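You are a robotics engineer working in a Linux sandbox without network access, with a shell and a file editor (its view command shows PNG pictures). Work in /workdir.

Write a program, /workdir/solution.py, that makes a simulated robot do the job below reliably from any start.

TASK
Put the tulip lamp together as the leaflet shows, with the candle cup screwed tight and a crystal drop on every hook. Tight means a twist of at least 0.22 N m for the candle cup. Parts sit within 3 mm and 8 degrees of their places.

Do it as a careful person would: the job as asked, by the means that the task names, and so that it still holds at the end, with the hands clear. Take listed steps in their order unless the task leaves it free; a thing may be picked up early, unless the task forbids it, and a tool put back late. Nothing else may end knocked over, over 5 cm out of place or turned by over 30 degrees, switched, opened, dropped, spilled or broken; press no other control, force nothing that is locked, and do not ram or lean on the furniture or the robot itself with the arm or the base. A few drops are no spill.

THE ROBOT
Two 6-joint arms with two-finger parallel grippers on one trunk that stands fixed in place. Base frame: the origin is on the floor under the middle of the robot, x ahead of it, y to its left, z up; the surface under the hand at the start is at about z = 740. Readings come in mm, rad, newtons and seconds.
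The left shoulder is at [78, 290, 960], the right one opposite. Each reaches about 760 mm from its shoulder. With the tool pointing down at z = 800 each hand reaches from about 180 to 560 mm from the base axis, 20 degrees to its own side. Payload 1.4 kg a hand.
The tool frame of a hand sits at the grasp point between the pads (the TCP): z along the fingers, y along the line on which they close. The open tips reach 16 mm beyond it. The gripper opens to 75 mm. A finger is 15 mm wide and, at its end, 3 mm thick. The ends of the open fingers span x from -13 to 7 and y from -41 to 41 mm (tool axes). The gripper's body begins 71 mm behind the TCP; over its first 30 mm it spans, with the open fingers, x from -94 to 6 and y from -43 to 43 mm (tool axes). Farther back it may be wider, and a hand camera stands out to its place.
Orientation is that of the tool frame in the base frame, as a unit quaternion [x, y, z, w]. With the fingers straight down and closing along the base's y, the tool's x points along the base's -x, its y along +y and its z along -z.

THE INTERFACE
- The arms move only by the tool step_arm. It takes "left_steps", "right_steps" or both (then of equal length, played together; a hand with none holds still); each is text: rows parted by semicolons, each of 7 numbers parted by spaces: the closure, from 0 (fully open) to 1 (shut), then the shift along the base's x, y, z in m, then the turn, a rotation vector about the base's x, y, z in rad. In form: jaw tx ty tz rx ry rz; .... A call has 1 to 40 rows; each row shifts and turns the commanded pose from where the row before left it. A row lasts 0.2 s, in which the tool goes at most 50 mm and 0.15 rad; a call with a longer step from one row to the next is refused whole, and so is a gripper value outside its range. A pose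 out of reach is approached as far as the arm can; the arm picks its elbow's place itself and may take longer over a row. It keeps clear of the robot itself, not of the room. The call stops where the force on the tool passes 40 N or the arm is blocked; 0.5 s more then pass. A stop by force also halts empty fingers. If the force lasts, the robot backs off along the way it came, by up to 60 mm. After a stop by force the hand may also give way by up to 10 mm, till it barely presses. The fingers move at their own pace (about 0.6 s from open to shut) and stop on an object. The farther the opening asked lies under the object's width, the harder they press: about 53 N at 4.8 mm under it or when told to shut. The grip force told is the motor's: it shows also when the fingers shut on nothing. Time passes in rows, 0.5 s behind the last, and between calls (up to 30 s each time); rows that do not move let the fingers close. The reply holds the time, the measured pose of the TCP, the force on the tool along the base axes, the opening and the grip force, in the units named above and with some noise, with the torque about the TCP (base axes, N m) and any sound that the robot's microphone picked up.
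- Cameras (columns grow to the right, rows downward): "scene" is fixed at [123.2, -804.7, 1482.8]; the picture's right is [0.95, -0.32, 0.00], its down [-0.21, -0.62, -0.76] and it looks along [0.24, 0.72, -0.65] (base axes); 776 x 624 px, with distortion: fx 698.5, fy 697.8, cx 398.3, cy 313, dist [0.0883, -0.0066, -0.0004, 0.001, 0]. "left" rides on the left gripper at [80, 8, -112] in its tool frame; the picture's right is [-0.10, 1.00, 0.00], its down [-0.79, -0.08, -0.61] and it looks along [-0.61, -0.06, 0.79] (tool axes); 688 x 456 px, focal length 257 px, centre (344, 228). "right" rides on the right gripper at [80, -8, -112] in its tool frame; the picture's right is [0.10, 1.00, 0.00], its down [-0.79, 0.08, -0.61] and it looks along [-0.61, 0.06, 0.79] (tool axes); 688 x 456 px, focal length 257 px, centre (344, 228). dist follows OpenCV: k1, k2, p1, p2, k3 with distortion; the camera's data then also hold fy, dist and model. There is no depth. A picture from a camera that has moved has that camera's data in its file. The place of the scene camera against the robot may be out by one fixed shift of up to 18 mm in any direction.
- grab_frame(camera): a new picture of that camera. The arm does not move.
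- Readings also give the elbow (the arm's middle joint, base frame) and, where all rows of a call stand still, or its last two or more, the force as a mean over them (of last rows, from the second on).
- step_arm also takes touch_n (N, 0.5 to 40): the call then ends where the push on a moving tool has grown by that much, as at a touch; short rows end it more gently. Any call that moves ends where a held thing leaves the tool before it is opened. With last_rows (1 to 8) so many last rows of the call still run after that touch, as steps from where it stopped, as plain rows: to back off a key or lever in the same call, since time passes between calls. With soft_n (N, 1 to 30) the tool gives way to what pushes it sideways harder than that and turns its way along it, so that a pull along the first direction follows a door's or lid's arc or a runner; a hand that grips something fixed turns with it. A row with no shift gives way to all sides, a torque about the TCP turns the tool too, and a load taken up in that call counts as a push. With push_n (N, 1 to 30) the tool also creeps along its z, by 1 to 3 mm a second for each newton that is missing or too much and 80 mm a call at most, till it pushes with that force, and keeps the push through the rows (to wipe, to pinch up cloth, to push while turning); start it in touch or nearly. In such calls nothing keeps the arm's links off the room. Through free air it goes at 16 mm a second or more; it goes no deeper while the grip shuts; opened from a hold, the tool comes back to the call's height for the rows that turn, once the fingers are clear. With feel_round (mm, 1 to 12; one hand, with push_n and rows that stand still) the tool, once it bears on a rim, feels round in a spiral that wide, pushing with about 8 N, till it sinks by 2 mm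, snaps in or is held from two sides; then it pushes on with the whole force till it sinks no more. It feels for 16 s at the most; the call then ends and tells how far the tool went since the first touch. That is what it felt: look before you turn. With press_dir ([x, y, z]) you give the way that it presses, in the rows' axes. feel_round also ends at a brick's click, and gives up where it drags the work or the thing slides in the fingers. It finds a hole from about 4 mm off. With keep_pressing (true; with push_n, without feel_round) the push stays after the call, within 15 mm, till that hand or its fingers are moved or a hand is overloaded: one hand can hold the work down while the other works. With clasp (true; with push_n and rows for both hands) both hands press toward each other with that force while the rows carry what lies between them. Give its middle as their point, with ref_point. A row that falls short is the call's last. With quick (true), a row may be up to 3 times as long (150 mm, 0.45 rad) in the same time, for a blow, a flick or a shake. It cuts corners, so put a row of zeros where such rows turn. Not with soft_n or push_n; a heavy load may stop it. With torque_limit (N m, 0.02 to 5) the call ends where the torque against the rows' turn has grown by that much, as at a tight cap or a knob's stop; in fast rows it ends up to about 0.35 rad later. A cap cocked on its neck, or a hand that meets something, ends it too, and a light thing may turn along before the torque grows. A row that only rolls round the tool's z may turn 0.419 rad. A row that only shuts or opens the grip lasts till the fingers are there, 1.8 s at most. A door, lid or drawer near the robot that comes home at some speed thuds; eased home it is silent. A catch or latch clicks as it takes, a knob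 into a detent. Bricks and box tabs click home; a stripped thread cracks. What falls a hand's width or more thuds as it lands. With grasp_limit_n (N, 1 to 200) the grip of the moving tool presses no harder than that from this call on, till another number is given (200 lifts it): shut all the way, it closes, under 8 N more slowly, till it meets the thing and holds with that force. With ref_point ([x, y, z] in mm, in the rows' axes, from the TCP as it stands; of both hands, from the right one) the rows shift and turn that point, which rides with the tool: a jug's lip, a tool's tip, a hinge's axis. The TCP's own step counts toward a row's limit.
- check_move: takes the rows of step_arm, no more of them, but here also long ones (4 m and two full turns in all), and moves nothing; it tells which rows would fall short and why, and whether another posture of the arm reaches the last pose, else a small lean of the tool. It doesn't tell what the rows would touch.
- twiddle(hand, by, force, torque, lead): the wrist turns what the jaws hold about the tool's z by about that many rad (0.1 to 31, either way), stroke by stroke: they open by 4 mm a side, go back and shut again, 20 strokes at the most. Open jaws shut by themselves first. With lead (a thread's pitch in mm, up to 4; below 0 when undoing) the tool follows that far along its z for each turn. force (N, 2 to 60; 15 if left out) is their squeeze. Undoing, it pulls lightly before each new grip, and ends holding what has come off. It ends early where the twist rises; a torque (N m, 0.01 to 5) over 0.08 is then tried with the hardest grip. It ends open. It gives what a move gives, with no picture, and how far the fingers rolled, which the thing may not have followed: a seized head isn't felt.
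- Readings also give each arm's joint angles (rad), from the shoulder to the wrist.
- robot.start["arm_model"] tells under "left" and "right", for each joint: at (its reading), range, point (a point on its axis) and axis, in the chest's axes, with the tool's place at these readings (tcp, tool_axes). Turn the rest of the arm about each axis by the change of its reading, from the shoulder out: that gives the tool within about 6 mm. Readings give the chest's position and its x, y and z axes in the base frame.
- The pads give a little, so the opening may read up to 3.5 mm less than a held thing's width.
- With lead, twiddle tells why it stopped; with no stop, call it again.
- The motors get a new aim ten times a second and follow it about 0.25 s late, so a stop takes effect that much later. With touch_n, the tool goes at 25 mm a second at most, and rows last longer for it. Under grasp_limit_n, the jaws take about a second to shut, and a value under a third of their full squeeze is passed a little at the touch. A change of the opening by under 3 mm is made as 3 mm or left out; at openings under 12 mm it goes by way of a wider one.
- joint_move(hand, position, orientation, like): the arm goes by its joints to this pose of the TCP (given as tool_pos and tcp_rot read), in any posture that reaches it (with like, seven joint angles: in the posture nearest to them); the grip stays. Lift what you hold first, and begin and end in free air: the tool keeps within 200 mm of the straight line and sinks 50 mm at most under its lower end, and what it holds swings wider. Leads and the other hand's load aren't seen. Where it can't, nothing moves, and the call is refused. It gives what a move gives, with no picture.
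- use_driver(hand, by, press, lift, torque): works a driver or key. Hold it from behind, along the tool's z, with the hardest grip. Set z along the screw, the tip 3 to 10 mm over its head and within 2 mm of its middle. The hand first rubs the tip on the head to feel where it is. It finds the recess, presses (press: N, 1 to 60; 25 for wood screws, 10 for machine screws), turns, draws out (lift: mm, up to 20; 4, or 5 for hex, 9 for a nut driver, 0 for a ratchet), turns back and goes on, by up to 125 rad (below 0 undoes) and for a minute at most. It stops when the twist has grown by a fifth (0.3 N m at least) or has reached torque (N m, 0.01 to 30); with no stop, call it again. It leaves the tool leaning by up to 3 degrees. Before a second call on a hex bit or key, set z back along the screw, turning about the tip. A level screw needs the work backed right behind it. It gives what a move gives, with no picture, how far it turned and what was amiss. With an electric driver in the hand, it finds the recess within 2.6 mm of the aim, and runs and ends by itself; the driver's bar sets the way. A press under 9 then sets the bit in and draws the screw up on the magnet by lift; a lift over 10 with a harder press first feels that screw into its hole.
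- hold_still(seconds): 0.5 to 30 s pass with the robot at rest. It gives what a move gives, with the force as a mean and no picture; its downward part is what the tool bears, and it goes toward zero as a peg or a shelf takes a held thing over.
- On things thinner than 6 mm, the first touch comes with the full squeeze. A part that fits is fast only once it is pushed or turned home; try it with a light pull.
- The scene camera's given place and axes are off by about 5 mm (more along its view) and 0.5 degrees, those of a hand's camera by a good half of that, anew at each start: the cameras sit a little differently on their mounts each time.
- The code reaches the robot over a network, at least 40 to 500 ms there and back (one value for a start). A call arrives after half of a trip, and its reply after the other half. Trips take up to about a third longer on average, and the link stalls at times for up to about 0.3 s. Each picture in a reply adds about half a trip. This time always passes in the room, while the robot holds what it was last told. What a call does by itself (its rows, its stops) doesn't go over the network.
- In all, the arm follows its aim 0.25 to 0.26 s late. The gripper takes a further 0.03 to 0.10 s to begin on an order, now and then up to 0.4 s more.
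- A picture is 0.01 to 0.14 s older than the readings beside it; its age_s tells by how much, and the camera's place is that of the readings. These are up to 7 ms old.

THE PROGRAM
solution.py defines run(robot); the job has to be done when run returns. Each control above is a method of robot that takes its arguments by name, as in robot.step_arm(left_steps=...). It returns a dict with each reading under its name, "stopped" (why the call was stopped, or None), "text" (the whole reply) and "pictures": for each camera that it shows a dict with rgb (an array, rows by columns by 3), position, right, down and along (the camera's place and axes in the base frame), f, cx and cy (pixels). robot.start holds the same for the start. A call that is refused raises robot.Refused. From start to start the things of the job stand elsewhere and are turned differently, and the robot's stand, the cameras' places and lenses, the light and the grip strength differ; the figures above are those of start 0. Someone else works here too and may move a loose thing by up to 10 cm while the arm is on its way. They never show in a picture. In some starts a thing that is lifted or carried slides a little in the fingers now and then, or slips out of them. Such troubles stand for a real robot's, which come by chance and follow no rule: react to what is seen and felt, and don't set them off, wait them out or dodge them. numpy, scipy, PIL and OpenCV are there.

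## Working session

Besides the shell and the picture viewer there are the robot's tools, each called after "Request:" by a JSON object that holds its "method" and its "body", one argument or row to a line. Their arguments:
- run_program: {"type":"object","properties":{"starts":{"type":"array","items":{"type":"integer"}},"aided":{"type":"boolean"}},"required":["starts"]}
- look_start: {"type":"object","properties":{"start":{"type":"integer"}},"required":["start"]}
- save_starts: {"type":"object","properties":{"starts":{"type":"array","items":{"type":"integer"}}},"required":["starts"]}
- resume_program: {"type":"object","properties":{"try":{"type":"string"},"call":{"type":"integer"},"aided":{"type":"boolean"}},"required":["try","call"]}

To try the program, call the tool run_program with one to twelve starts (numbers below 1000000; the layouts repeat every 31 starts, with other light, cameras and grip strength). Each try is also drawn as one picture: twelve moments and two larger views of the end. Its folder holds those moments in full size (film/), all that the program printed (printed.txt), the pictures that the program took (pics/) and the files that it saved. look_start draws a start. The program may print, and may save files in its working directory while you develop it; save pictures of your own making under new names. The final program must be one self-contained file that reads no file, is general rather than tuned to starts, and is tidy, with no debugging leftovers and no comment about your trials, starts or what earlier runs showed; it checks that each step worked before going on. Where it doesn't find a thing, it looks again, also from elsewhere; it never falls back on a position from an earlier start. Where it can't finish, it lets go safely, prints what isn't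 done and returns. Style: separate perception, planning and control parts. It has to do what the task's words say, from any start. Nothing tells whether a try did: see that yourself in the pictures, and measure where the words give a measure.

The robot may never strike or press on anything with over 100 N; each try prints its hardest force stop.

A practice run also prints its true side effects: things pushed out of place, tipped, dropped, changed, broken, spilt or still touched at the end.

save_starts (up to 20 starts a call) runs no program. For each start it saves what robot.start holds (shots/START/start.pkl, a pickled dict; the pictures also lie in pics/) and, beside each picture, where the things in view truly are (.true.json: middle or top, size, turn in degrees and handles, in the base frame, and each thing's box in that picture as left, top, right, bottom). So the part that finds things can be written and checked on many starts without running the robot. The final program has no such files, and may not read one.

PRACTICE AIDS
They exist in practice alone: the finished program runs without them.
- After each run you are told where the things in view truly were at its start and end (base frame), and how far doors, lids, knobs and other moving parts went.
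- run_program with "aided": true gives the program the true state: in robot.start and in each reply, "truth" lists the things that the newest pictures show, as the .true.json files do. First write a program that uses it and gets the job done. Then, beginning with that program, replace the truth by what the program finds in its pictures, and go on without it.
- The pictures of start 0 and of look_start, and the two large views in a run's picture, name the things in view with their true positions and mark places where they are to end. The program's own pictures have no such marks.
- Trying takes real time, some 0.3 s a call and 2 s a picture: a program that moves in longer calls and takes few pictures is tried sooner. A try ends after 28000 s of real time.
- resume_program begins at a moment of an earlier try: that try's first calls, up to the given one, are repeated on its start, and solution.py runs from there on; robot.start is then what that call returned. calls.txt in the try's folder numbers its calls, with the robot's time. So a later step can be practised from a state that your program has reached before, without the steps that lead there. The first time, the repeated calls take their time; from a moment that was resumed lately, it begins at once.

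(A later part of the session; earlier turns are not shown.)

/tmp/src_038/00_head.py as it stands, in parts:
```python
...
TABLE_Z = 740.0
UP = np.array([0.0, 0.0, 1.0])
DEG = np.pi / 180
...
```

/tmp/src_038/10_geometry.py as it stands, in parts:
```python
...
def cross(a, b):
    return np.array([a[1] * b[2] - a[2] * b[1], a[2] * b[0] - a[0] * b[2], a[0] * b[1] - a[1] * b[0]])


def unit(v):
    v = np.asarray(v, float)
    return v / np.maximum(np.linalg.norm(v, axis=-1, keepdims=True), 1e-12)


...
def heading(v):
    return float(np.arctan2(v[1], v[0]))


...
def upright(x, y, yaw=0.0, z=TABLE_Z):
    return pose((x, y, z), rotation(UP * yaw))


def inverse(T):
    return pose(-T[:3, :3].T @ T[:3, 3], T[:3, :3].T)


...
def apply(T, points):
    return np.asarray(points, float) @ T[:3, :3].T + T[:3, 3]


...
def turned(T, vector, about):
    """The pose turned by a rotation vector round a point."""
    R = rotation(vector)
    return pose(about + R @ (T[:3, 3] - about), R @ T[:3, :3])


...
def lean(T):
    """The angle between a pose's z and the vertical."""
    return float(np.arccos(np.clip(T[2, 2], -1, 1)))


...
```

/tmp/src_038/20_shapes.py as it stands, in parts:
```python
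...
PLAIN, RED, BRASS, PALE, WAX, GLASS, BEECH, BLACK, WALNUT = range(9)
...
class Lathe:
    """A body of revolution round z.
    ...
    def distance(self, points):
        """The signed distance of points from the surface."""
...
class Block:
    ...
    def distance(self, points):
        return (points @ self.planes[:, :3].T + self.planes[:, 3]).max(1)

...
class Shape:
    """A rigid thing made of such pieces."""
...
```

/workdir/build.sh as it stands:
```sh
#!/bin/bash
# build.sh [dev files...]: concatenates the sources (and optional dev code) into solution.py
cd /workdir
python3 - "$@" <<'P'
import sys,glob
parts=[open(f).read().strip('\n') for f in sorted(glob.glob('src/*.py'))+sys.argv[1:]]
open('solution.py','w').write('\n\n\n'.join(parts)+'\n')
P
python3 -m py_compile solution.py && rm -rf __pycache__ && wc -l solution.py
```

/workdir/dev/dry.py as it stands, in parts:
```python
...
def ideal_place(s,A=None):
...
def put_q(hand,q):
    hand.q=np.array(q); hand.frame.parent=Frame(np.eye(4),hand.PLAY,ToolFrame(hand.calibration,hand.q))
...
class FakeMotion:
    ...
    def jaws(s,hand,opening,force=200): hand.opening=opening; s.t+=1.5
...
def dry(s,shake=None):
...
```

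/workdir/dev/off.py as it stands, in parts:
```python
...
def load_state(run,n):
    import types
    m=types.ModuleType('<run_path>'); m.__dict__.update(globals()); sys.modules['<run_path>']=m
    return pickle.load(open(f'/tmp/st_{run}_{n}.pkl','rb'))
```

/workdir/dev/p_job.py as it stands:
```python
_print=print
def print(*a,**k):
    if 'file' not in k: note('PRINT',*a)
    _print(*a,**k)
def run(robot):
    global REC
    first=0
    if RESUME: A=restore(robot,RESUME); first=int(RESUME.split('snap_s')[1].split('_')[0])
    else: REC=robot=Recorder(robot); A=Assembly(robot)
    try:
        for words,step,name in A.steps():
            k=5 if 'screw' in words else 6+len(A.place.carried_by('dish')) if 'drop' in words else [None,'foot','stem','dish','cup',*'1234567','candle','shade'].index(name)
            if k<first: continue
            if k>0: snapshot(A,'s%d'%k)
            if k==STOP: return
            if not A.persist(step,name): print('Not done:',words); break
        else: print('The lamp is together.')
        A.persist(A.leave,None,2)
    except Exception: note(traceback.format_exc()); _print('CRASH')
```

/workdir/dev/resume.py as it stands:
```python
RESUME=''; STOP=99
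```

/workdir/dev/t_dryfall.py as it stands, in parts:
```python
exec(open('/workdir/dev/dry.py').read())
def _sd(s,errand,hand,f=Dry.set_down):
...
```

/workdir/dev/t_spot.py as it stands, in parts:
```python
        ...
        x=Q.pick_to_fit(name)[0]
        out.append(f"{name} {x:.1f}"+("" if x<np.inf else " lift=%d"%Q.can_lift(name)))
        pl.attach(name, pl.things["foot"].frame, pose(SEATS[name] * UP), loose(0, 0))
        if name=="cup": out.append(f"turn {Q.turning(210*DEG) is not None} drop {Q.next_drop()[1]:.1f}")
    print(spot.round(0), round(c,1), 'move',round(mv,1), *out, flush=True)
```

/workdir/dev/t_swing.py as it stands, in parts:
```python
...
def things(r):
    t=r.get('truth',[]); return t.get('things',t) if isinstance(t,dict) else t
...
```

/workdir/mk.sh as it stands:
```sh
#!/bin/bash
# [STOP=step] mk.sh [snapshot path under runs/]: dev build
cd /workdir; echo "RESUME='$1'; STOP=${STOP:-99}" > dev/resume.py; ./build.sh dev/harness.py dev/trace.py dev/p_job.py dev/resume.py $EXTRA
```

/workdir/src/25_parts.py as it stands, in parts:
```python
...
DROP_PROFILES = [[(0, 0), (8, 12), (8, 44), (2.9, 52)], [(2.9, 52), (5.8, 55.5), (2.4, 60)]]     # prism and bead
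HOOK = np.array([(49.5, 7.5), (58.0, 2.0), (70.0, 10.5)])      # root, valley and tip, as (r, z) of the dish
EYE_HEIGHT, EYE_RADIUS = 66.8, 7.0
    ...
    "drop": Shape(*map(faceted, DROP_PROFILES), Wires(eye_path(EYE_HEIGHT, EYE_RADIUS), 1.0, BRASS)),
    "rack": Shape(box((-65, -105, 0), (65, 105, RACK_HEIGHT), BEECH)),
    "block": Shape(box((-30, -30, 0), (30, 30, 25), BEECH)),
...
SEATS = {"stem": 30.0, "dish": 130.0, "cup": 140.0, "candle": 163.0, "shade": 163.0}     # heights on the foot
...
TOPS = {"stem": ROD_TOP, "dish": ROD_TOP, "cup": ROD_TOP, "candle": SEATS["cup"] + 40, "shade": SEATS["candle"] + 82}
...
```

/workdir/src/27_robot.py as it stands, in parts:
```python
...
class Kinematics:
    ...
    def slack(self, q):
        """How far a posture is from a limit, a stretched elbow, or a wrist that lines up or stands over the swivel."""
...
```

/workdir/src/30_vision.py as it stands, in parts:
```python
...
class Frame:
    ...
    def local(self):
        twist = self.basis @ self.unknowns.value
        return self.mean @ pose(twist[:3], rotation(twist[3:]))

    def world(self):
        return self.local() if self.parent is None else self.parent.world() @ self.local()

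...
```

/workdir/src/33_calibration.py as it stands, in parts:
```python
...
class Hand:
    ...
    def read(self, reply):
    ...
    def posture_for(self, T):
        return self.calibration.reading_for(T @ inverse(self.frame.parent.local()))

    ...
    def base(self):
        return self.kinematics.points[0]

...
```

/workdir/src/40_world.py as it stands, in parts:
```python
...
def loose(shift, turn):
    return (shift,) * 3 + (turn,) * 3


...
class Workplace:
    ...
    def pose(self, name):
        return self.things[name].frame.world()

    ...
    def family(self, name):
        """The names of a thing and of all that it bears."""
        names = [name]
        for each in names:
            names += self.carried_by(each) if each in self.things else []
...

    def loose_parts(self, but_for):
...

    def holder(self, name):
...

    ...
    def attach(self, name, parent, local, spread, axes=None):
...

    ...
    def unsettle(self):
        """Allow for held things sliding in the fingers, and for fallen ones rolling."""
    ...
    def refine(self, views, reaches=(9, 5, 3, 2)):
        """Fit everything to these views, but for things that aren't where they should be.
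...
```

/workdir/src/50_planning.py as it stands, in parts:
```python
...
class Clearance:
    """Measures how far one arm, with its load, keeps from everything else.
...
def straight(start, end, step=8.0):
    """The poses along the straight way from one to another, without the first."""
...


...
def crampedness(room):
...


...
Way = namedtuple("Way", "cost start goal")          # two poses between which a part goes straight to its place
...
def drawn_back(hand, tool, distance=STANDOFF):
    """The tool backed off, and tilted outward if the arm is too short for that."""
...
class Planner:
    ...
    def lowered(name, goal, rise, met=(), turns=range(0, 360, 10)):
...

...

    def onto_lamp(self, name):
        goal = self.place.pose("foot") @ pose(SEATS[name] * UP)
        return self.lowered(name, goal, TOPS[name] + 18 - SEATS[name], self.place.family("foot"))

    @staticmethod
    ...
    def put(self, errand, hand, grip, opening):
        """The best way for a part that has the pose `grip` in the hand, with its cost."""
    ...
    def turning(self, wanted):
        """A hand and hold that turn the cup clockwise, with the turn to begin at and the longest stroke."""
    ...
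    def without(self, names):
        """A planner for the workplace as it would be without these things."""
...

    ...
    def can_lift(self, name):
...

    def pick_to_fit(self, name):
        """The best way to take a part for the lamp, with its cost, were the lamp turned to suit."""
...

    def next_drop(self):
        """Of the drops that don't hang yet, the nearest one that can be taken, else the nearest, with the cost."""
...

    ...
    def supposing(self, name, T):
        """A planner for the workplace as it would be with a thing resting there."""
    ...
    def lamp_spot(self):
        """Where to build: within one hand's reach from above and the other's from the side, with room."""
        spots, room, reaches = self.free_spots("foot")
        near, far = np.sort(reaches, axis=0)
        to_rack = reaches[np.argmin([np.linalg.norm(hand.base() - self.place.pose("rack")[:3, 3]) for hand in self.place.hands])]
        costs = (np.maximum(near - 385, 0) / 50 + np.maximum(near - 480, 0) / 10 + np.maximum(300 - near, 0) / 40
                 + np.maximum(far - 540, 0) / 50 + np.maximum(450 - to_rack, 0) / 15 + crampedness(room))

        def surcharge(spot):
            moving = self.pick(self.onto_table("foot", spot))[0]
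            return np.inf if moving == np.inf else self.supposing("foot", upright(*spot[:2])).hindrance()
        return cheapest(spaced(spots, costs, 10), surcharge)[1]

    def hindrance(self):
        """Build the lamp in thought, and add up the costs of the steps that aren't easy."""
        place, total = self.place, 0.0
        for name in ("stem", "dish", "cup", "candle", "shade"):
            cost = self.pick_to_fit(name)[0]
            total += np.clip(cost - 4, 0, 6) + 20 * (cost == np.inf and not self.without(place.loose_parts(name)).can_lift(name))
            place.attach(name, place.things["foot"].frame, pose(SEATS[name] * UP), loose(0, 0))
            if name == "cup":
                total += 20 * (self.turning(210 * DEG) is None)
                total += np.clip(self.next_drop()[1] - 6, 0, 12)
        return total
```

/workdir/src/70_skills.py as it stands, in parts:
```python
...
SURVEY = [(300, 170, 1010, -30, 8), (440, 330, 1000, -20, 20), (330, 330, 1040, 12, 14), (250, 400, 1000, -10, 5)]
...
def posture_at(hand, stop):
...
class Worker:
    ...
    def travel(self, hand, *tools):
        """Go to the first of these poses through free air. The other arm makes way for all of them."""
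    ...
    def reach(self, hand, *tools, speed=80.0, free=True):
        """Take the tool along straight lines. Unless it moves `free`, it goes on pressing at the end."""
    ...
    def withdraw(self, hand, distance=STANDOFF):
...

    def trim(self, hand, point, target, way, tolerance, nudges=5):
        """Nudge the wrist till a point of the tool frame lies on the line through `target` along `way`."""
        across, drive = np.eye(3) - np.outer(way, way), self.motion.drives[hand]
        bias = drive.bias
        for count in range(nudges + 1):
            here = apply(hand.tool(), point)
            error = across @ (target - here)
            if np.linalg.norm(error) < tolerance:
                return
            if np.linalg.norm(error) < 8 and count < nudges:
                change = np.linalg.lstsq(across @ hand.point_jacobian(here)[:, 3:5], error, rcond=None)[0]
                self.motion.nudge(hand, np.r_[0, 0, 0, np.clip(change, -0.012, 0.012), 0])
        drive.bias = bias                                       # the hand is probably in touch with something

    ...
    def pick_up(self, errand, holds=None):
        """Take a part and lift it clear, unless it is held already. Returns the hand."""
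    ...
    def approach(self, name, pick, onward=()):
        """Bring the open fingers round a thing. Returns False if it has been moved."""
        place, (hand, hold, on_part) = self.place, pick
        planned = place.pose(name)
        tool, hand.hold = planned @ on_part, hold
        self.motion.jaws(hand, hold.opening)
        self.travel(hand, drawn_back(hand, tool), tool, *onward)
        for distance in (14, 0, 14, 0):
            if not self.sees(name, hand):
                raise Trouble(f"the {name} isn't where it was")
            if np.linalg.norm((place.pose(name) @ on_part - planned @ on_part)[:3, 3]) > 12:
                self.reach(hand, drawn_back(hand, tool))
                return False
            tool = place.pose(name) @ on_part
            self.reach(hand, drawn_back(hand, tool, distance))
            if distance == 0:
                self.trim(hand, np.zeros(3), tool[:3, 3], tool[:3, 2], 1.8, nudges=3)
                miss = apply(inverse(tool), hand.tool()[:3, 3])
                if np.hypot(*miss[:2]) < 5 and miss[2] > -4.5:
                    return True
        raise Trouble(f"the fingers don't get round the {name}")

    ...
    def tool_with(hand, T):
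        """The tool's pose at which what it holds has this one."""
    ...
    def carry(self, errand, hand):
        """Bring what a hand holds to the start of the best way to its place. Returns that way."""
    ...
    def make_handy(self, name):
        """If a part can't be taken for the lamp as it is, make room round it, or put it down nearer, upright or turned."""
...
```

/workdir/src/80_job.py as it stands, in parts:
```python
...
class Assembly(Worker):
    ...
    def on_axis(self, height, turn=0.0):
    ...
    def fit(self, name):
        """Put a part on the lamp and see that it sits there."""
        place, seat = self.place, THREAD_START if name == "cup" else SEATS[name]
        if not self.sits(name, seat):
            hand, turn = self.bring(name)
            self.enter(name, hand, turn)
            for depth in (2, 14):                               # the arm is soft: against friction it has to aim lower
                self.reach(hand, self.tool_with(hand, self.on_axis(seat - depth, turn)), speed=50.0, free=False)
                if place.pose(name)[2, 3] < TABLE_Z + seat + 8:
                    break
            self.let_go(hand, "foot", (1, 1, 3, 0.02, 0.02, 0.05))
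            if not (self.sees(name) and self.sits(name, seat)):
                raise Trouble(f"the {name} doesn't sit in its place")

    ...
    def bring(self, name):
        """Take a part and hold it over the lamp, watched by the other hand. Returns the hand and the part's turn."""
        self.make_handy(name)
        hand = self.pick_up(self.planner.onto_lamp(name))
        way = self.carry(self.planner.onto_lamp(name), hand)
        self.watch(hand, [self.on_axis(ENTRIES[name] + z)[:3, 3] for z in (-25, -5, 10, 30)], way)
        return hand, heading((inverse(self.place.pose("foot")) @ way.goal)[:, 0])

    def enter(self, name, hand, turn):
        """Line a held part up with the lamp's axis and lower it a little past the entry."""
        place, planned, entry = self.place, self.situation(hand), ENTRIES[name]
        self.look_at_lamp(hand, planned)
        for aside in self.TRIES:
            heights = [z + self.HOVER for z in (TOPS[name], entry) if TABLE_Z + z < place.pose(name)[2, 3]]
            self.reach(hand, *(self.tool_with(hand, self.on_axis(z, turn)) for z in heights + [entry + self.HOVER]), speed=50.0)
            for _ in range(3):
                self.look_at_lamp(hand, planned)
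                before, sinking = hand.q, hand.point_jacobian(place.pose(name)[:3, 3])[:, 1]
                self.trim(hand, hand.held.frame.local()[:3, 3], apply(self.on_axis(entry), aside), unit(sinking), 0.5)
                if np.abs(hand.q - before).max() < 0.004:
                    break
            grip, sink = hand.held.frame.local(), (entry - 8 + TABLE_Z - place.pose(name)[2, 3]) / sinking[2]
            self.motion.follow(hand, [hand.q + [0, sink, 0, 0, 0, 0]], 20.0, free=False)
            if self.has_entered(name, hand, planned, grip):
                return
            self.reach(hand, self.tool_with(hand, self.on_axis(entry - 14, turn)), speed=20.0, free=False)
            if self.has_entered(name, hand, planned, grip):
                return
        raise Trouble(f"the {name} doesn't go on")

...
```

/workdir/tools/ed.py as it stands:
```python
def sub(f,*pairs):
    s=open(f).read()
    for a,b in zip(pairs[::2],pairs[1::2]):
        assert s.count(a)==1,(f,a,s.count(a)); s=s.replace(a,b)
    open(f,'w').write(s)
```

```bash
cd /workdir && cat > /tmp/e.py <<'E'
import sys; sys.path.insert(0,'tools')
from ed import sub
sub('src/70_skills.py','''        self.motion.jaws(hand, hold.opening)
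        self.travel(hand, drawn_back(hand, tool), tool, *onward)
''','''        self.open_to(hand, hold.opening)
        self.travel(hand, drawn_back(hand, tool), tool, *onward)
''','''    def trim(self, hand,''','''    def open_to(self, hand, opening):
        """Set the empty fingers' opening, after drawing them back from whatever they would meet."""
        now, then = (Clearance(self.place, hand, each)(hand.q) for each in (hand.opening, opening))
        if then < min(now - 1, 6):
            self.withdraw(hand, 35)
        self.motion.jaws(hand, opening)

    def trim(self, hand,''')
sub('src/50_planning.py','''    def onto_lamp(self, name):
        goal = self.place.pose("foot") @ pose(SEATS[name] * UP)
        return self.lowered(name, goal, TOPS[name] + 18 - SEATS[name], self.place.family("foot"))
''','''    def onto_lamp(self, name, leans=(6,)):
        """The shade has to be lifted so high that it may begin leaning toward an arm, by one of these angles."""
        goal = self.place.pose("foot") @ pose(SEATS[name] * UP)
        errand = self.lowered(name, goal, TOPS[name] + 18 - SEATS[name], self.place.family("foot"))
        axes = [unit(np.cross(goal[:3, 3] - hand.base(), UP)) for hand in self.place.hands if name == "shade"]
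        leaning = [Way(angle / 2, turned(way.start, angle * DEG * axis, way.start[:3, 3]), way.goal)
                   for way, angle, axis in product(errand.ways, leans, axes)]
        return errand._replace(ways=errand.ways + leaning)
''','''            cost = self.pick_to_fit(name)[0]
            total += np.clip(cost - 4, 0, 6) + 20 * (cost == np.inf and not self.without(place.loose_parts(name)).can_lift(name))
''','''            cost = self.pick_to_fit(name)[0]
            blocked = cost == np.inf and not self.without(place.loose_parts(name)).can_lift(name)
            total += np.clip(cost - 4, 0, 6) + 20 * blocked
''','''                total += np.clip(self.next_drop()[1] - 6, 0, 12)
''','''                total += np.clip(self.next_drop()[1] - 6, 0, 12)
                place.attach("fringe", place.things["foot"].frame, np.eye(4), loose(0, 0))
''')
sub('src/25_parts.py','''    "rack": Shape(''','''    "fringe": Shape(Lathe([(r, z, PLAIN, 0) for r, z in FRINGE_PROFILE])),
    "rack": Shape(''','''HOOK = np.array(''','''FRINGE_PROFILE = [(50, 62), (66, 62), (70, 141), (50, 141), (50, 62)]       # where hung drops may be, on the foot
HOOK = np.array(''')
sub('src/80_job.py','''            hand, turn = self.bring(name)
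            self.enter(name, hand, turn)
''','''            hand, turn, attitude = self.bring(name)
            self.enter(name, hand, turn, attitude)
''','''        """Take a part and hold it over the lamp, watched by the other hand. Returns the hand and the part's turn."""
        self.make_handy(name)
        hand = self.pick_up(self.planner.onto_lamp(name))
        way = self.carry(self.planner.onto_lamp(name), hand)
''','''        """Take a part and hold it over the lamp, watched by the other hand.

        Returns the hand, the part's turn on the lamp and its attitude above it.
        """
        self.make_handy(name)
        hand = self.pick_up(self.planner.onto_lamp(name))
        way = self.carry(self.planner.onto_lamp(name, leans=(4, 8, 12)), hand)
''','''        return hand, heading((inverse(self.place.pose("foot")) @ way.goal)[:, 0])

    def enter(self, name, hand, turn):''','''        start, goal = (inverse(self.place.pose("foot")) @ T for T in (way.start, way.goal))
        return hand, heading(goal[:, 0]), start[:3, :3]

    def enter(self, name, hand, turn, attitude):''','''            heights = [z + self.HOVER for z in (TOPS[name], entry) if TABLE_Z + z < place.pose(name)[2, 3]]
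            self.reach(hand, *(self.tool_with(hand, self.on_axis(z, turn)) for z in heights + [entry + self.HOVER]), speed=50.0)
''','''            above, hover = self.on_axis(TOPS[name] + self.HOVER) @ pose(R=attitude), self.on_axis(entry + self.HOVER, turn)
            stops = [above, hover] if TABLE_Z + TOPS[name] < place.pose(name)[2, 3] else [hover]
            self.reach(hand, *(self.tool_with(hand, T) for T in stops), speed=50.0)
''')
E
python3 /tmp/e.py; sed -n 40,66p src/20_shapes.py; sed -n 105,135p src/20_shapes.py; cat tools/dry; cat dev/dry.py | cut -c1-200
```

```text
    def __init__(self, rows):
        rows = np.array(rows, float)
        self.r, self.z = rows[:, 0], rows[:, 1]
        self.material, self.crease = rows[:-1, 2].astype(int), rows[:, 3] > 0
        self.dr, self.dz = np.diff(self.r), np.diff(self.z)
        self.length = np.hypot(self.dr, self.dz)
        self.nr, self.nz = self.dz / self.length, -self.dr / self.length

    def outline(self, eye, spacing):
        return joined([self._flanks(eye, spacing), self._circles(eye, spacing)])

    def _flanks(self, eye, spacing):
        """The straight lines where the bands turn away from the eye."""
        with np.errstate(all="ignore"):
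            cosine = (self.r[:-1] - self.nz * (eye[2] - self.z[:-1]) / self.nr) / np.hypot(*eye[:2])
        bands = np.flatnonzero((np.abs(cosine) < 1) & (self.nr > 0) & (self.length > spacing / 2))
        piece, share = spread(self.length[bands], spacing)
        k, share = np.tile(bands[piece], 2), np.tile(share, 2)
        angle = heading(eye) + np.repeat([1, -1], len(piece)) * np.arccos(cosine[k])
        radial = np.c_[np.cos(angle), np.sin(angle), 0 * angle]

        def mix(r, z):
            return radial * r[:, None] + UP * z[:, None]
        return outline(mix(self.r[k] + share * self.dr[k], self.z[k] + share * self.dz[k]),
                       mix(self.dr[k], self.dz[k]), mix(self.nr[k], self.nz[k]), self.material[k])

    def distance(self, points):
        """The signed distance of points from the surface."""
        r = np.hypot(points[:, 0], points[:, 1])[:, None] - self.r[:-1]
        z = points[:, 2:] - self.z[:-1]
        share = np.clip((r * self.dr + z * self.dz) / self.length ** 2, 0, 1)
        gap = np.hypot(r - share * self.dr, z - share * self.dz).min(1)
        with np.errstate(all="ignore"):
            crossings = (((z >= 0) != (z >= self.dz)) & (r < z * self.dr / self.dz)).sum(1)
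        return np.where(crossings % 2 == 1, -gap, gap)

    def cloud(self, spacing):
        piece, share = spread(self.length, spacing)
        r = np.r_[self.r[piece] + share * self.dr[piece], self.r.max()]
        z = np.r_[self.z[piece] + share * self.dz[piece], self.z[self.r.argmax()]]
        ring, share = spread(2 * np.pi * r, spacing)
        return np.c_[r[ring] * np.cos(2 * np.pi * share), r[ring] * np.sin(2 * np.pi * share), z[ring]]


class Block:
    """A convex body, given by its corners."""

    def __init__(self, corners, material=PLAIN):
        self.corners, self.material = np.array(corners, float), material
        hull = ConvexHull(self.corners)
        self.planes = np.unique(hull.equations.round(6), axis=0)
        edges = [(np.intersect1d(hull.simplices[i], hull.simplices[j]), hull.equations[[i, j], :3])
                 for i, others in enumerate(hull.neighbors) for j in others
                 if i < j and hull.equations[i, :3] @ hull.equations[j, :3] < 0.9999]
        self.ends = self.corners[np.array([ends for ends, _ in edges])]
        self.normals = np.array([normals for _, normals in edges])
        self.along = self.ends[:, 1] - self.ends[:, 0]
#!/bin/bash
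# dry layouts...: two processes
cd /workdir; a=(); b=(); k=0; for s in "$@"; do if ((k++%2)); then b+=($s); else a+=($s); fi; done
OMP_NUM_THREADS=1 python3 dev/${T:-t_dry}.py ${a[@]} > /tmp/a.txt 2>&1 & OMP_NUM_THREADS=1 python3 dev/${T:-t_dry}.py ${b[@]} > /tmp/b.txt 2>&1; wait; sort -n -s -k1,1 /tmp/a.txt /tmp/b.txt
"dry runs of the planning: ideal arms, true things"
exec(open('/workdir/dev/off.py').read())
import traceback,os
class FakeRobot:
    def __init__(s,start): s.start=start
    class Refused(Exception): pass
def ideal_place(s,A=None):
    S=pickle.load(open(f'/workdir/shots/{s}/start.pkl','rb')); A=(A or Assembly)(FakeRobot(S)); W=A.place
    cache=f'/workdir/dev/cache_{s}.pkl'; T=truth_of(s); D={k:t for k,t in T if k!='drop'}
    if not os.path.exists(cache):
        V=[W.view(h,S['pictures'][h.name]) for h in W.hands]+[W.view(None,S['pictures']['scene'])]
        W.table=TableTop(V)
        for k,t in D.items(): W.stand(k,t)
        for k in ('leaflet','block'):
            if k not in D and W.search(k,V): D[k]=W.pose(k)
        pickle.dump((W.table.sides,D),open(cache,'wb'))
    sides,D=pickle.load(open(cache,'rb')); W.table=TableTop.__new__(TableTop); W.things={}
    near=min(min(apply(t,SHAPES[k].cloud)[:,0].min() for k,t in D.items())-15,400)
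    W.table.sides=np.array([[-1,0,max(near,170)],[1,0,-near-700],[0,1,-600],[0,-1,-600]],float)
    if 'leaflet' not in D or np.linalg.norm(D['leaflet'][:2,3]-(D['rack'][0,3]+290,-330))>220: D['leaflet']=upright(max(D['rack'][0,3],D['foot'][0,3]-60 if D['foot'][1,3]<-150 else 0)+260,-330,0)
    for k,t in D.items(): W.stand(k,t)
    W.enter_drops(); return A
def put_q(hand,q):
    hand.q=np.array(q); hand.frame.parent=Frame(np.eye(4),hand.PLAY,ToolFrame(hand.calibration,hand.q))
LOG=[]
def why(C,q):
    out=[]
    for k,sol in enumerate(arm_solids(C.hand,q,C.opening,C.load)):
        sp=C.felt if k==0 else C.met if k==6 else (); p='finger palm stalk wrist fore upper load'.split()[k]
        if k not in (0,6) or 'table' not in C.grazed or height_over_table(sol)<-2: out.append((height_over_table(sol),p,'table'))
        out+=[(gap(sol,o,ARM_GUARD),p,'arm%d'%(j%6)) for j,o in enumerate(C.other_arm)]+[(gap(sol,o),p,n) for n,o in C.things.items() if n not in sp]+[(gap(sol,(t,np.eye(4)),TRUNK_GUARD),p,'trunk%d'%j
    return '%.0f,%s,%s'%min(out)
class FakeMotion:
    def __init__(s,A): s.A=A; s.robot=A.place.robot; s.t=0; s.n=0; s.k=0
    def follow(s,hand,path,speed=200.,free=True,**k):
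        W=s.A.place; s.n+=1; s.t+=len(timed(hand.kinematics,[hand.q]+list(path),speed))*.2+1.2
        if speed<140:
            near=[n for n,b in W.things.items() if b is not hand.held and gap((finger_shape(round(hand.opening)),hand.tool_at(path[-1])),(b.shape,b.frame.world()))<12 or gap((finger_shape(round(hand.o
            C=Clearance(W,hand,hand.opening,None,felt=near,grazed=['table','rack'],other_arm=present_solids(W.other(hand))); g=min(C(q) for q in path[::2]+path[-1:])
            if g<1.5: LOG.append('!%s:%s'%(traceback.extract_stack()[-3].name[:5],why(C,min(path[::2]+path[-1:],key=C))))
        put_q(hand,path[-1])
    def jaws(s,hand,opening,force=200): hand.opening=opening; s.t+=1.5
    def twist(s,hand): s.k+=1; return 0.05 if s.k<4 else 1.0
    def __getattr__(s,n): return lambda *a,**k:None
class Sure(dict):
    def __missing__(s,k): return Support(100,100)
Hand.grips=lambda h:(setattr(h,'opening',h.hold.width),True)[1]
class Dry(Assembly):
    def look(s,*h,**k): return Sure()
    def trim(s,*a,**k): return True
    def release_cup(s,hand,by):
        s.motion.jaws(hand,hand.hold.opening); s.place.stand('foot',s.place.pose('foot')@upright(0,0,by,0)); return 0
    def close_on(s,name,pick):
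        z=np.array(pick.hold.tool)
        LOG.append('%s:%s%.0f%s'%(name[:2],pick.hand.name[0].upper(),180-lean(z)/DEG,('/%.0f'%(heading(z[:,2])/DEG) if 'drop' in name else '')+('*' if pick.hold.cost>=2 and 'drop' not in name else '')
        return super().close_on(name,pick)
    def carry(s,errand,hand):
        w=super().carry(errand,hand)
        if w.cost: LOG[-1]+='+%.1f'%w.cost
        return w
    def turn_lamp(s,a):
        if a: LOG.append('T%.0f'%(a/DEG))
        super().turn_lamp(a)
    def get_round_cup(s,a):
        r=super().get_round_cup(a)
        if r[2]<a-.2 or a>3.3: LOG.append('(%s%.0f %.0f)'%(r[0].name[0].upper(),180-lean(r[0].hold.tool)/DEG,r[2]/DEG))
        return r
def dry(s,shake=None):
    A=ideal_place(s,Dry); A.motion=FakeMotion(A); LOG.clear(); t=time.process_time(); W=A.place
    for h in W.hands: h.opening=0; put_q(h,posture_at(h,SURVEY[-1]))
    try:
        for words,f,name in list_from(A.steps()):
            if shake: shake(A,words,name)
            f()
            if name=='foot': LOG.append('@%d,%d %.0fc'%(*W.pose('foot')[:2,3],time.process_time()-t))
        A.leave()
    except Trouble as e: LOG.append('FAIL '+str(e))
    except Exception: LOG.append(traceback.format_exc()[-400:].replace('\n',' '))
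    print(s,' '.join(LOG).replace('dr:R55/0','D').replace('dr:R55/-0','D'),'%.0fs %.0fc'%(A.motion.t,time.process_time()-t),flush=True); return A
def list_from(g):
    next(g); return g
```

```bash
cd /workdir && ./mk.sh && python3 - <<'E'
exec(open('/workdir/dev/off.py').read())
for n in (438,469):
    A,V=load_state('047_start251',n); place=A.place; P=A.planner
    place.unsettle(); place.refine(V[-1:]); hand=place.holder('shade')
    c,w=P.put(P.onto_lamp('shade',(4,8,12)),hand,hand.held.frame.local(),hand.hold.opening); print(c,w.cost,lean(w.start)/DEG)
    T=place.pose('foot'); 
    print([round(hand.kinematics.slack(hand.posture_for(A.tool_with(hand,x))),2) for x in straight(w.start,w.goal)])
E
cat > dev/t_spots.py <<'E'
exec(open('/workdir/dev/dry.py').read())
import sys
for s in map(int,sys.argv[1:]):
    A=ideal_place(s,Dry); W=A.place; t=time.process_time()
    for h in W.hands: h.opening=0; put_q(h,posture_at(h,SURVEY[-1]))
    spot=A.planner.lamp_spot(); t=time.process_time()-t
    Q=A.planner.supposing("foot", upright(*spot[:2])); pl=Q.place; out=[]
    room=min(b.shape.distance(apply(inverse(b.frame.world()),(spot+35*UP)[None]),300)[0] for n,b in W.things.items() if n!='foot')
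    for name in ("stem", "dish", "cup", "candle", "shade"):
        x=Q.pick_to_fit(name)[0]
        out.append(f"{name} {x:.1f}"+("" if x<np.inf else " lift=%d"%Q.can_lift(name)))
        pl.attach(name, pl.things["foot"].frame, pose(SEATS[name] * UP), loose(0, 0))
        if name=="cup":
            out.append(f"turn {Q.turning(210*DEG) is not None} drop {Q.next_drop()[1]:.1f}"); pl.attach("fringe", pl.things["foot"].frame, np.eye(4), loose(0, 0))
    print(s,spot[:2].round(0),'room %.0f'%room,*out,'%.0fc'%t,flush=True)
E
(T=t_spots tools/dry $(seq 0 30) > /tmp/spots.txt 2>&1 &) ; sleep 560; cat /tmp/a.txt /tmp/b.txt | sort -n
```

```text
3004 solution.py
2.9107898436420863 2.0 4.000000000000224
[np.float64(0.22), np.float64(0.25), np.float64(0.28), np.float64(0.3), np.float64(0.32), np.float64(0.34), np.float64(0.36), np.float64(0.37), np.float64(0.39), np.float64(0.4), np.float64(0.42), np.float64(0.43), np.float64(0.44)]
2.807638560490353 2.0 4.000000000000224
[np.float64(0.24), np.float64(0.27), np.float64(0.3), np.float64(0.33), np.float64(0.34), np.float64(0.36), np.float64(0.38), np.float64(0.39), np.float64(0.41), np.float64(0.42), np.float64(0.44), np.float64(0.45), np.float64(0.46)]
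0 [440.  45.] room 107 stem 1.1 dish 1.5 cup 3.0 turn True drop 5.6 candle 1.9 shade 1.2 12c
1 [335. 195.] room 105 stem 0.9 dish 1.1 cup 1.8 turn True drop 10.2 candle 1.5 shade 1.2 155c
2 [335. 165.] room 95 stem 1.3 dish 1.2 cup 3.6 turn True drop 2.8 candle 1.0 shade 1.2 12c
3 [455. -75.] room 159 stem 0.9 dish 1.8 cup 2.2 turn True drop 2.9 candle 2.0 shade 2.2 14c
4 [455. -75.] room 97 stem 0.8 dish 1.3 cup 2.5 turn True drop 5.4 candle 1.0 shade 1.4 21c
5 [ 485. -120.] room 83 stem 0.9 dish 2.2 cup 3.0 turn True drop 2.7 candle 1.2 shade inf lift=1 23c
6 [455. -90.] room 119 stem 0.9 dish 1.4 cup 2.3 turn True drop 4.3 candle 1.1 shade 2.2 10c
7 [365. 120.] room 96 stem 0.9 dish 1.3 cup 1.6 turn True drop 2.6 candle 0.7 shade 1.3 12c
8 [ 470. -105.] room 120 stem 0.7 dish 1.4 cup 2.6 turn True drop 3.9 candle 1.0 shade 4.8 13c
9 [530. 165.] room 83 stem 1.0 dish 1.4 cup 2.9 turn True drop 5.4 candle 2.4 shade 1.4 39c
10 [320. 105.] room 129 stem 2.2 dish 1.2 cup 1.4 turn True drop 3.3 candle 0.9 shade 1.2 17c
11 [380.  15.] room 81 stem 0.9 dish 1.2 cup 1.4 turn True drop 2.8 candle 3.7 shade 1.3 13c
12 [425. 105.] room 88 stem 0.7 dish 1.2 cup 1.3 turn True drop 9.3 candle 1.3 shade 1.2 45c
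13 [485. 225.] room 93 stem 2.2 dish inf lift=1 cup 2.1 turn True drop 2.5 candle 2.3 shade 1.2 18c
14 [380.  15.] room 111 stem 0.6 dish 1.2 cup 1.5 turn True drop 9.3 candle 1.1 shade 1.1 93c
15 [500. 195.] room 84 stem 1.6 dish 1.4 cup 2.6 turn True drop 4.0 candle 0.8 shade 1.2 23c
16 [ 470. -120.] room 99 stem 1.0 dish 1.4 cup 2.0 turn True drop 5.7 candle 1.1 shade 2.4 14c
17 [410. 120.] room 99 stem 0.7 dish 1.3 cup 2.3 turn True drop 3.9 candle 1.5 shade 1.2 15c
18 [440. 150.] room 75 stem 2.2 dish 1.7 cup 2.5 turn True drop 2.5 candle 2.5 shade 1.2 10c
20 [410. 120.] room 79 stem 1.0 dish 1.3 cup 3.0 turn True drop 2.5 candle 0.7 shade 1.1 10c
22 [440. -60.] room 118 stem 0.7 dish 1.6 cup 2.1 turn True drop 2.8 candle 0.9 shade 1.8 14c
24 [410. -15.] room 100 stem 0.8 dish 1.4 cup 2.0 turn True drop 6.4 candle 1.7 shade 1.2 16c
26 [380.  15.] room 109 stem 0.6 dish 1.2 cup 1.9 turn True drop 3.0 candle 0.7 shade 1.2 14c
28 [440. -60.] room 112 stem 0.7 dish 1.4 cup 2.2 turn True drop 2.7 candle 1.1 shade 1.9 13c
```

```bash
cd /workdir && sleep 100; cat /tmp/a.txt /tmp/b.txt | sort -n | awk '$1>=19' ; cat > /tmp/e.py <<'E'
import sys; sys.path.insert(0,'tools')
from ed import sub
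sub('src/50_planning.py','''+ np.maximum(450 - to_rack, 0) / 15 + crampedness(room))''','''+ np.maximum(450 - to_rack, 0) / 15
                 + crampedness(room) + np.maximum(90 - room, 0) / 5)''')
E
python3 /tmp/e.py;  W=230 tools/lg 047_start263 1000 | grep -B12 -A22 "PRINT Trouble: the drop" | cut -c1-200
```

```text
19 [395. 120.] room 118 stem 2.6 dish 1.6 cup 1.2 turn True drop 3.9 candle 0.8 shade inf lift=1 120c
20 [410. 120.] room 79 stem 1.0 dish 1.3 cup 3.0 turn True drop 2.5 candle 0.7 shade 1.1 10c
21 [470. -90.] room 103 stem 0.7 dish 1.4 cup 2.8 turn True drop 2.8 candle 1.2 shade 2.4 14c
22 [440. -60.] room 118 stem 0.7 dish 1.6 cup 2.1 turn True drop 2.8 candle 0.9 shade 1.8 14c
23 [455. -75.] room 98 stem 0.8 dish 1.4 cup 5.3 turn True drop 5.3 candle 2.2 shade 1.9 40c
24 [410. -15.] room 100 stem 0.8 dish 1.4 cup 2.0 turn True drop 6.4 candle 1.7 shade 1.2 16c
26 [380.  15.] room 109 stem 0.6 dish 1.2 cup 1.9 turn True drop 3.0 candle 0.7 shade 1.2 14c
28 [440. -60.] room 112 stem 0.7 dish 1.4 cup 2.2 turn True drop 2.7 candle 1.1 shade 1.9 13c
30 [395. 150.] room 85 stem 1.0 dish 1.3 cup 1.5 turn True drop 3.0 candle 1.0 shade inf lift=1 81c
 210   448s   83c   release_cup L 0.00
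 213   454s   84c  follow L miss[-2.  -2.6 -1.7] q[ 7 -5 15 -7  2  0] F[2 0 1] 
 213   454s   86c hang drop 4
 213   454s   86c  make_handy drop 4
 213   454s   93c  turn_lamp 0.00
 213   454s   93c  pick_up drop 4
 213   454s   94c   approach drop 4 Pick(right,tilt48,az15) [..1]
 215   472s   95c    follow R miss[-2.1 -0.6 -1.3] q[-4 -3 11 -7  0 -5] F[ 0 -1  1] 
 216   472s   95c    look R fo:50/158 ra:61/904 dr4:46/172 dr5:45/168 dr6:73/161 ho:60/15 | cup[  0.2   0.8 139.2] lean0.3 TRUE c[0. 0.] z140.0 t0 ft0
 216   472s   95c    !! approach the drop 4 isn't where it was
 216   472s   95c   !! pick_up the drop 4 isn't where it was
 216   472s   95c  !! hang the drop 4 isn't where it was
 216   472s   95c PRINT Trouble: the drop 4 isn't where it was
 216   472s   95c recover drop 4
 216   472s   95c  back_out
 219   478s   95c   follow R miss[ 1.  -0.2  1.6] q[-1 -5 -2  1 -3 -2] F[0 0 1] 
 219   478s   95c  seek drop 4
 220   482s   95c   follow L miss[ 0.1  0.1 -0.9] q[ 2  2  0 -1  7 -6] F[0 0 0] 
 221   490s   97c   follow R miss[ 0.8 -1.6  1.2] q[-4 -5 -1 -1  4 -5] F[ 0  0 -1] 
 224   490s  100c   relocate drop 4 True [ 369. -281.  745.]
 224   490s  101c  seek foot
 225   500s  102c   follow L miss[ 1.1 -2.2  1.5] q[  5   3 -11   7  -1   2] F[0 0 1] 
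 226   504s  102c   follow R miss[-3.5 -1.  -1.1] q[ 3 -3  5  9  0  5] F[0 0 1] 
 229   504s  105c   relocate foot True [507. 225. 740.]
 229   504s  105c hang drop 4
 229   504s  105c  make_handy drop 4
 229   504s  112c  turn_lamp 0.00
 229   504s  112c  pick_up drop 4
 229   504s  113c   approach drop 4 Pick(right,tilt55,az15) [..1]
 231   523s  114c    follow R miss[ 0.3 -1.   0.1] q[-4  2 -4  5 -2 -2] F[ 0  0 -1] 
 232   523s  115c    look R fo:59/186 ra:75/848 dr4:84/161 dr5:78/175 dr6:76/156 ho:69/24 | cup[  0.1   0.8 139.3] lean0.3 TRUE c[0. 0.] z140.0 t0 ft0
 233   527s  115c    follow R miss[0.6 1.9 1.6] q[ 8 -8 -1  5  2  6] F[ 1 -1 -1] 
 234   527s  115c    look R fo:57/192 ra:76/981 dr4:87/186 dr5:76/208 dr6:74/173 ho:51/24 | cup[  0.1   0.8 139.3] lean0.3 TRUE c[0. 0.] z140.0 t0 ft0
 235   529s  115c    follow R miss[0.1 0.3 0.2] q[ 1  0  2 -4  0  0] F[0 0 0] 
 235   529s  115c    trim R 0.36
```

```bash
cd /workdir && pkill -f t_spots; ./mk.sh
```

```text
3005 solution.py
```

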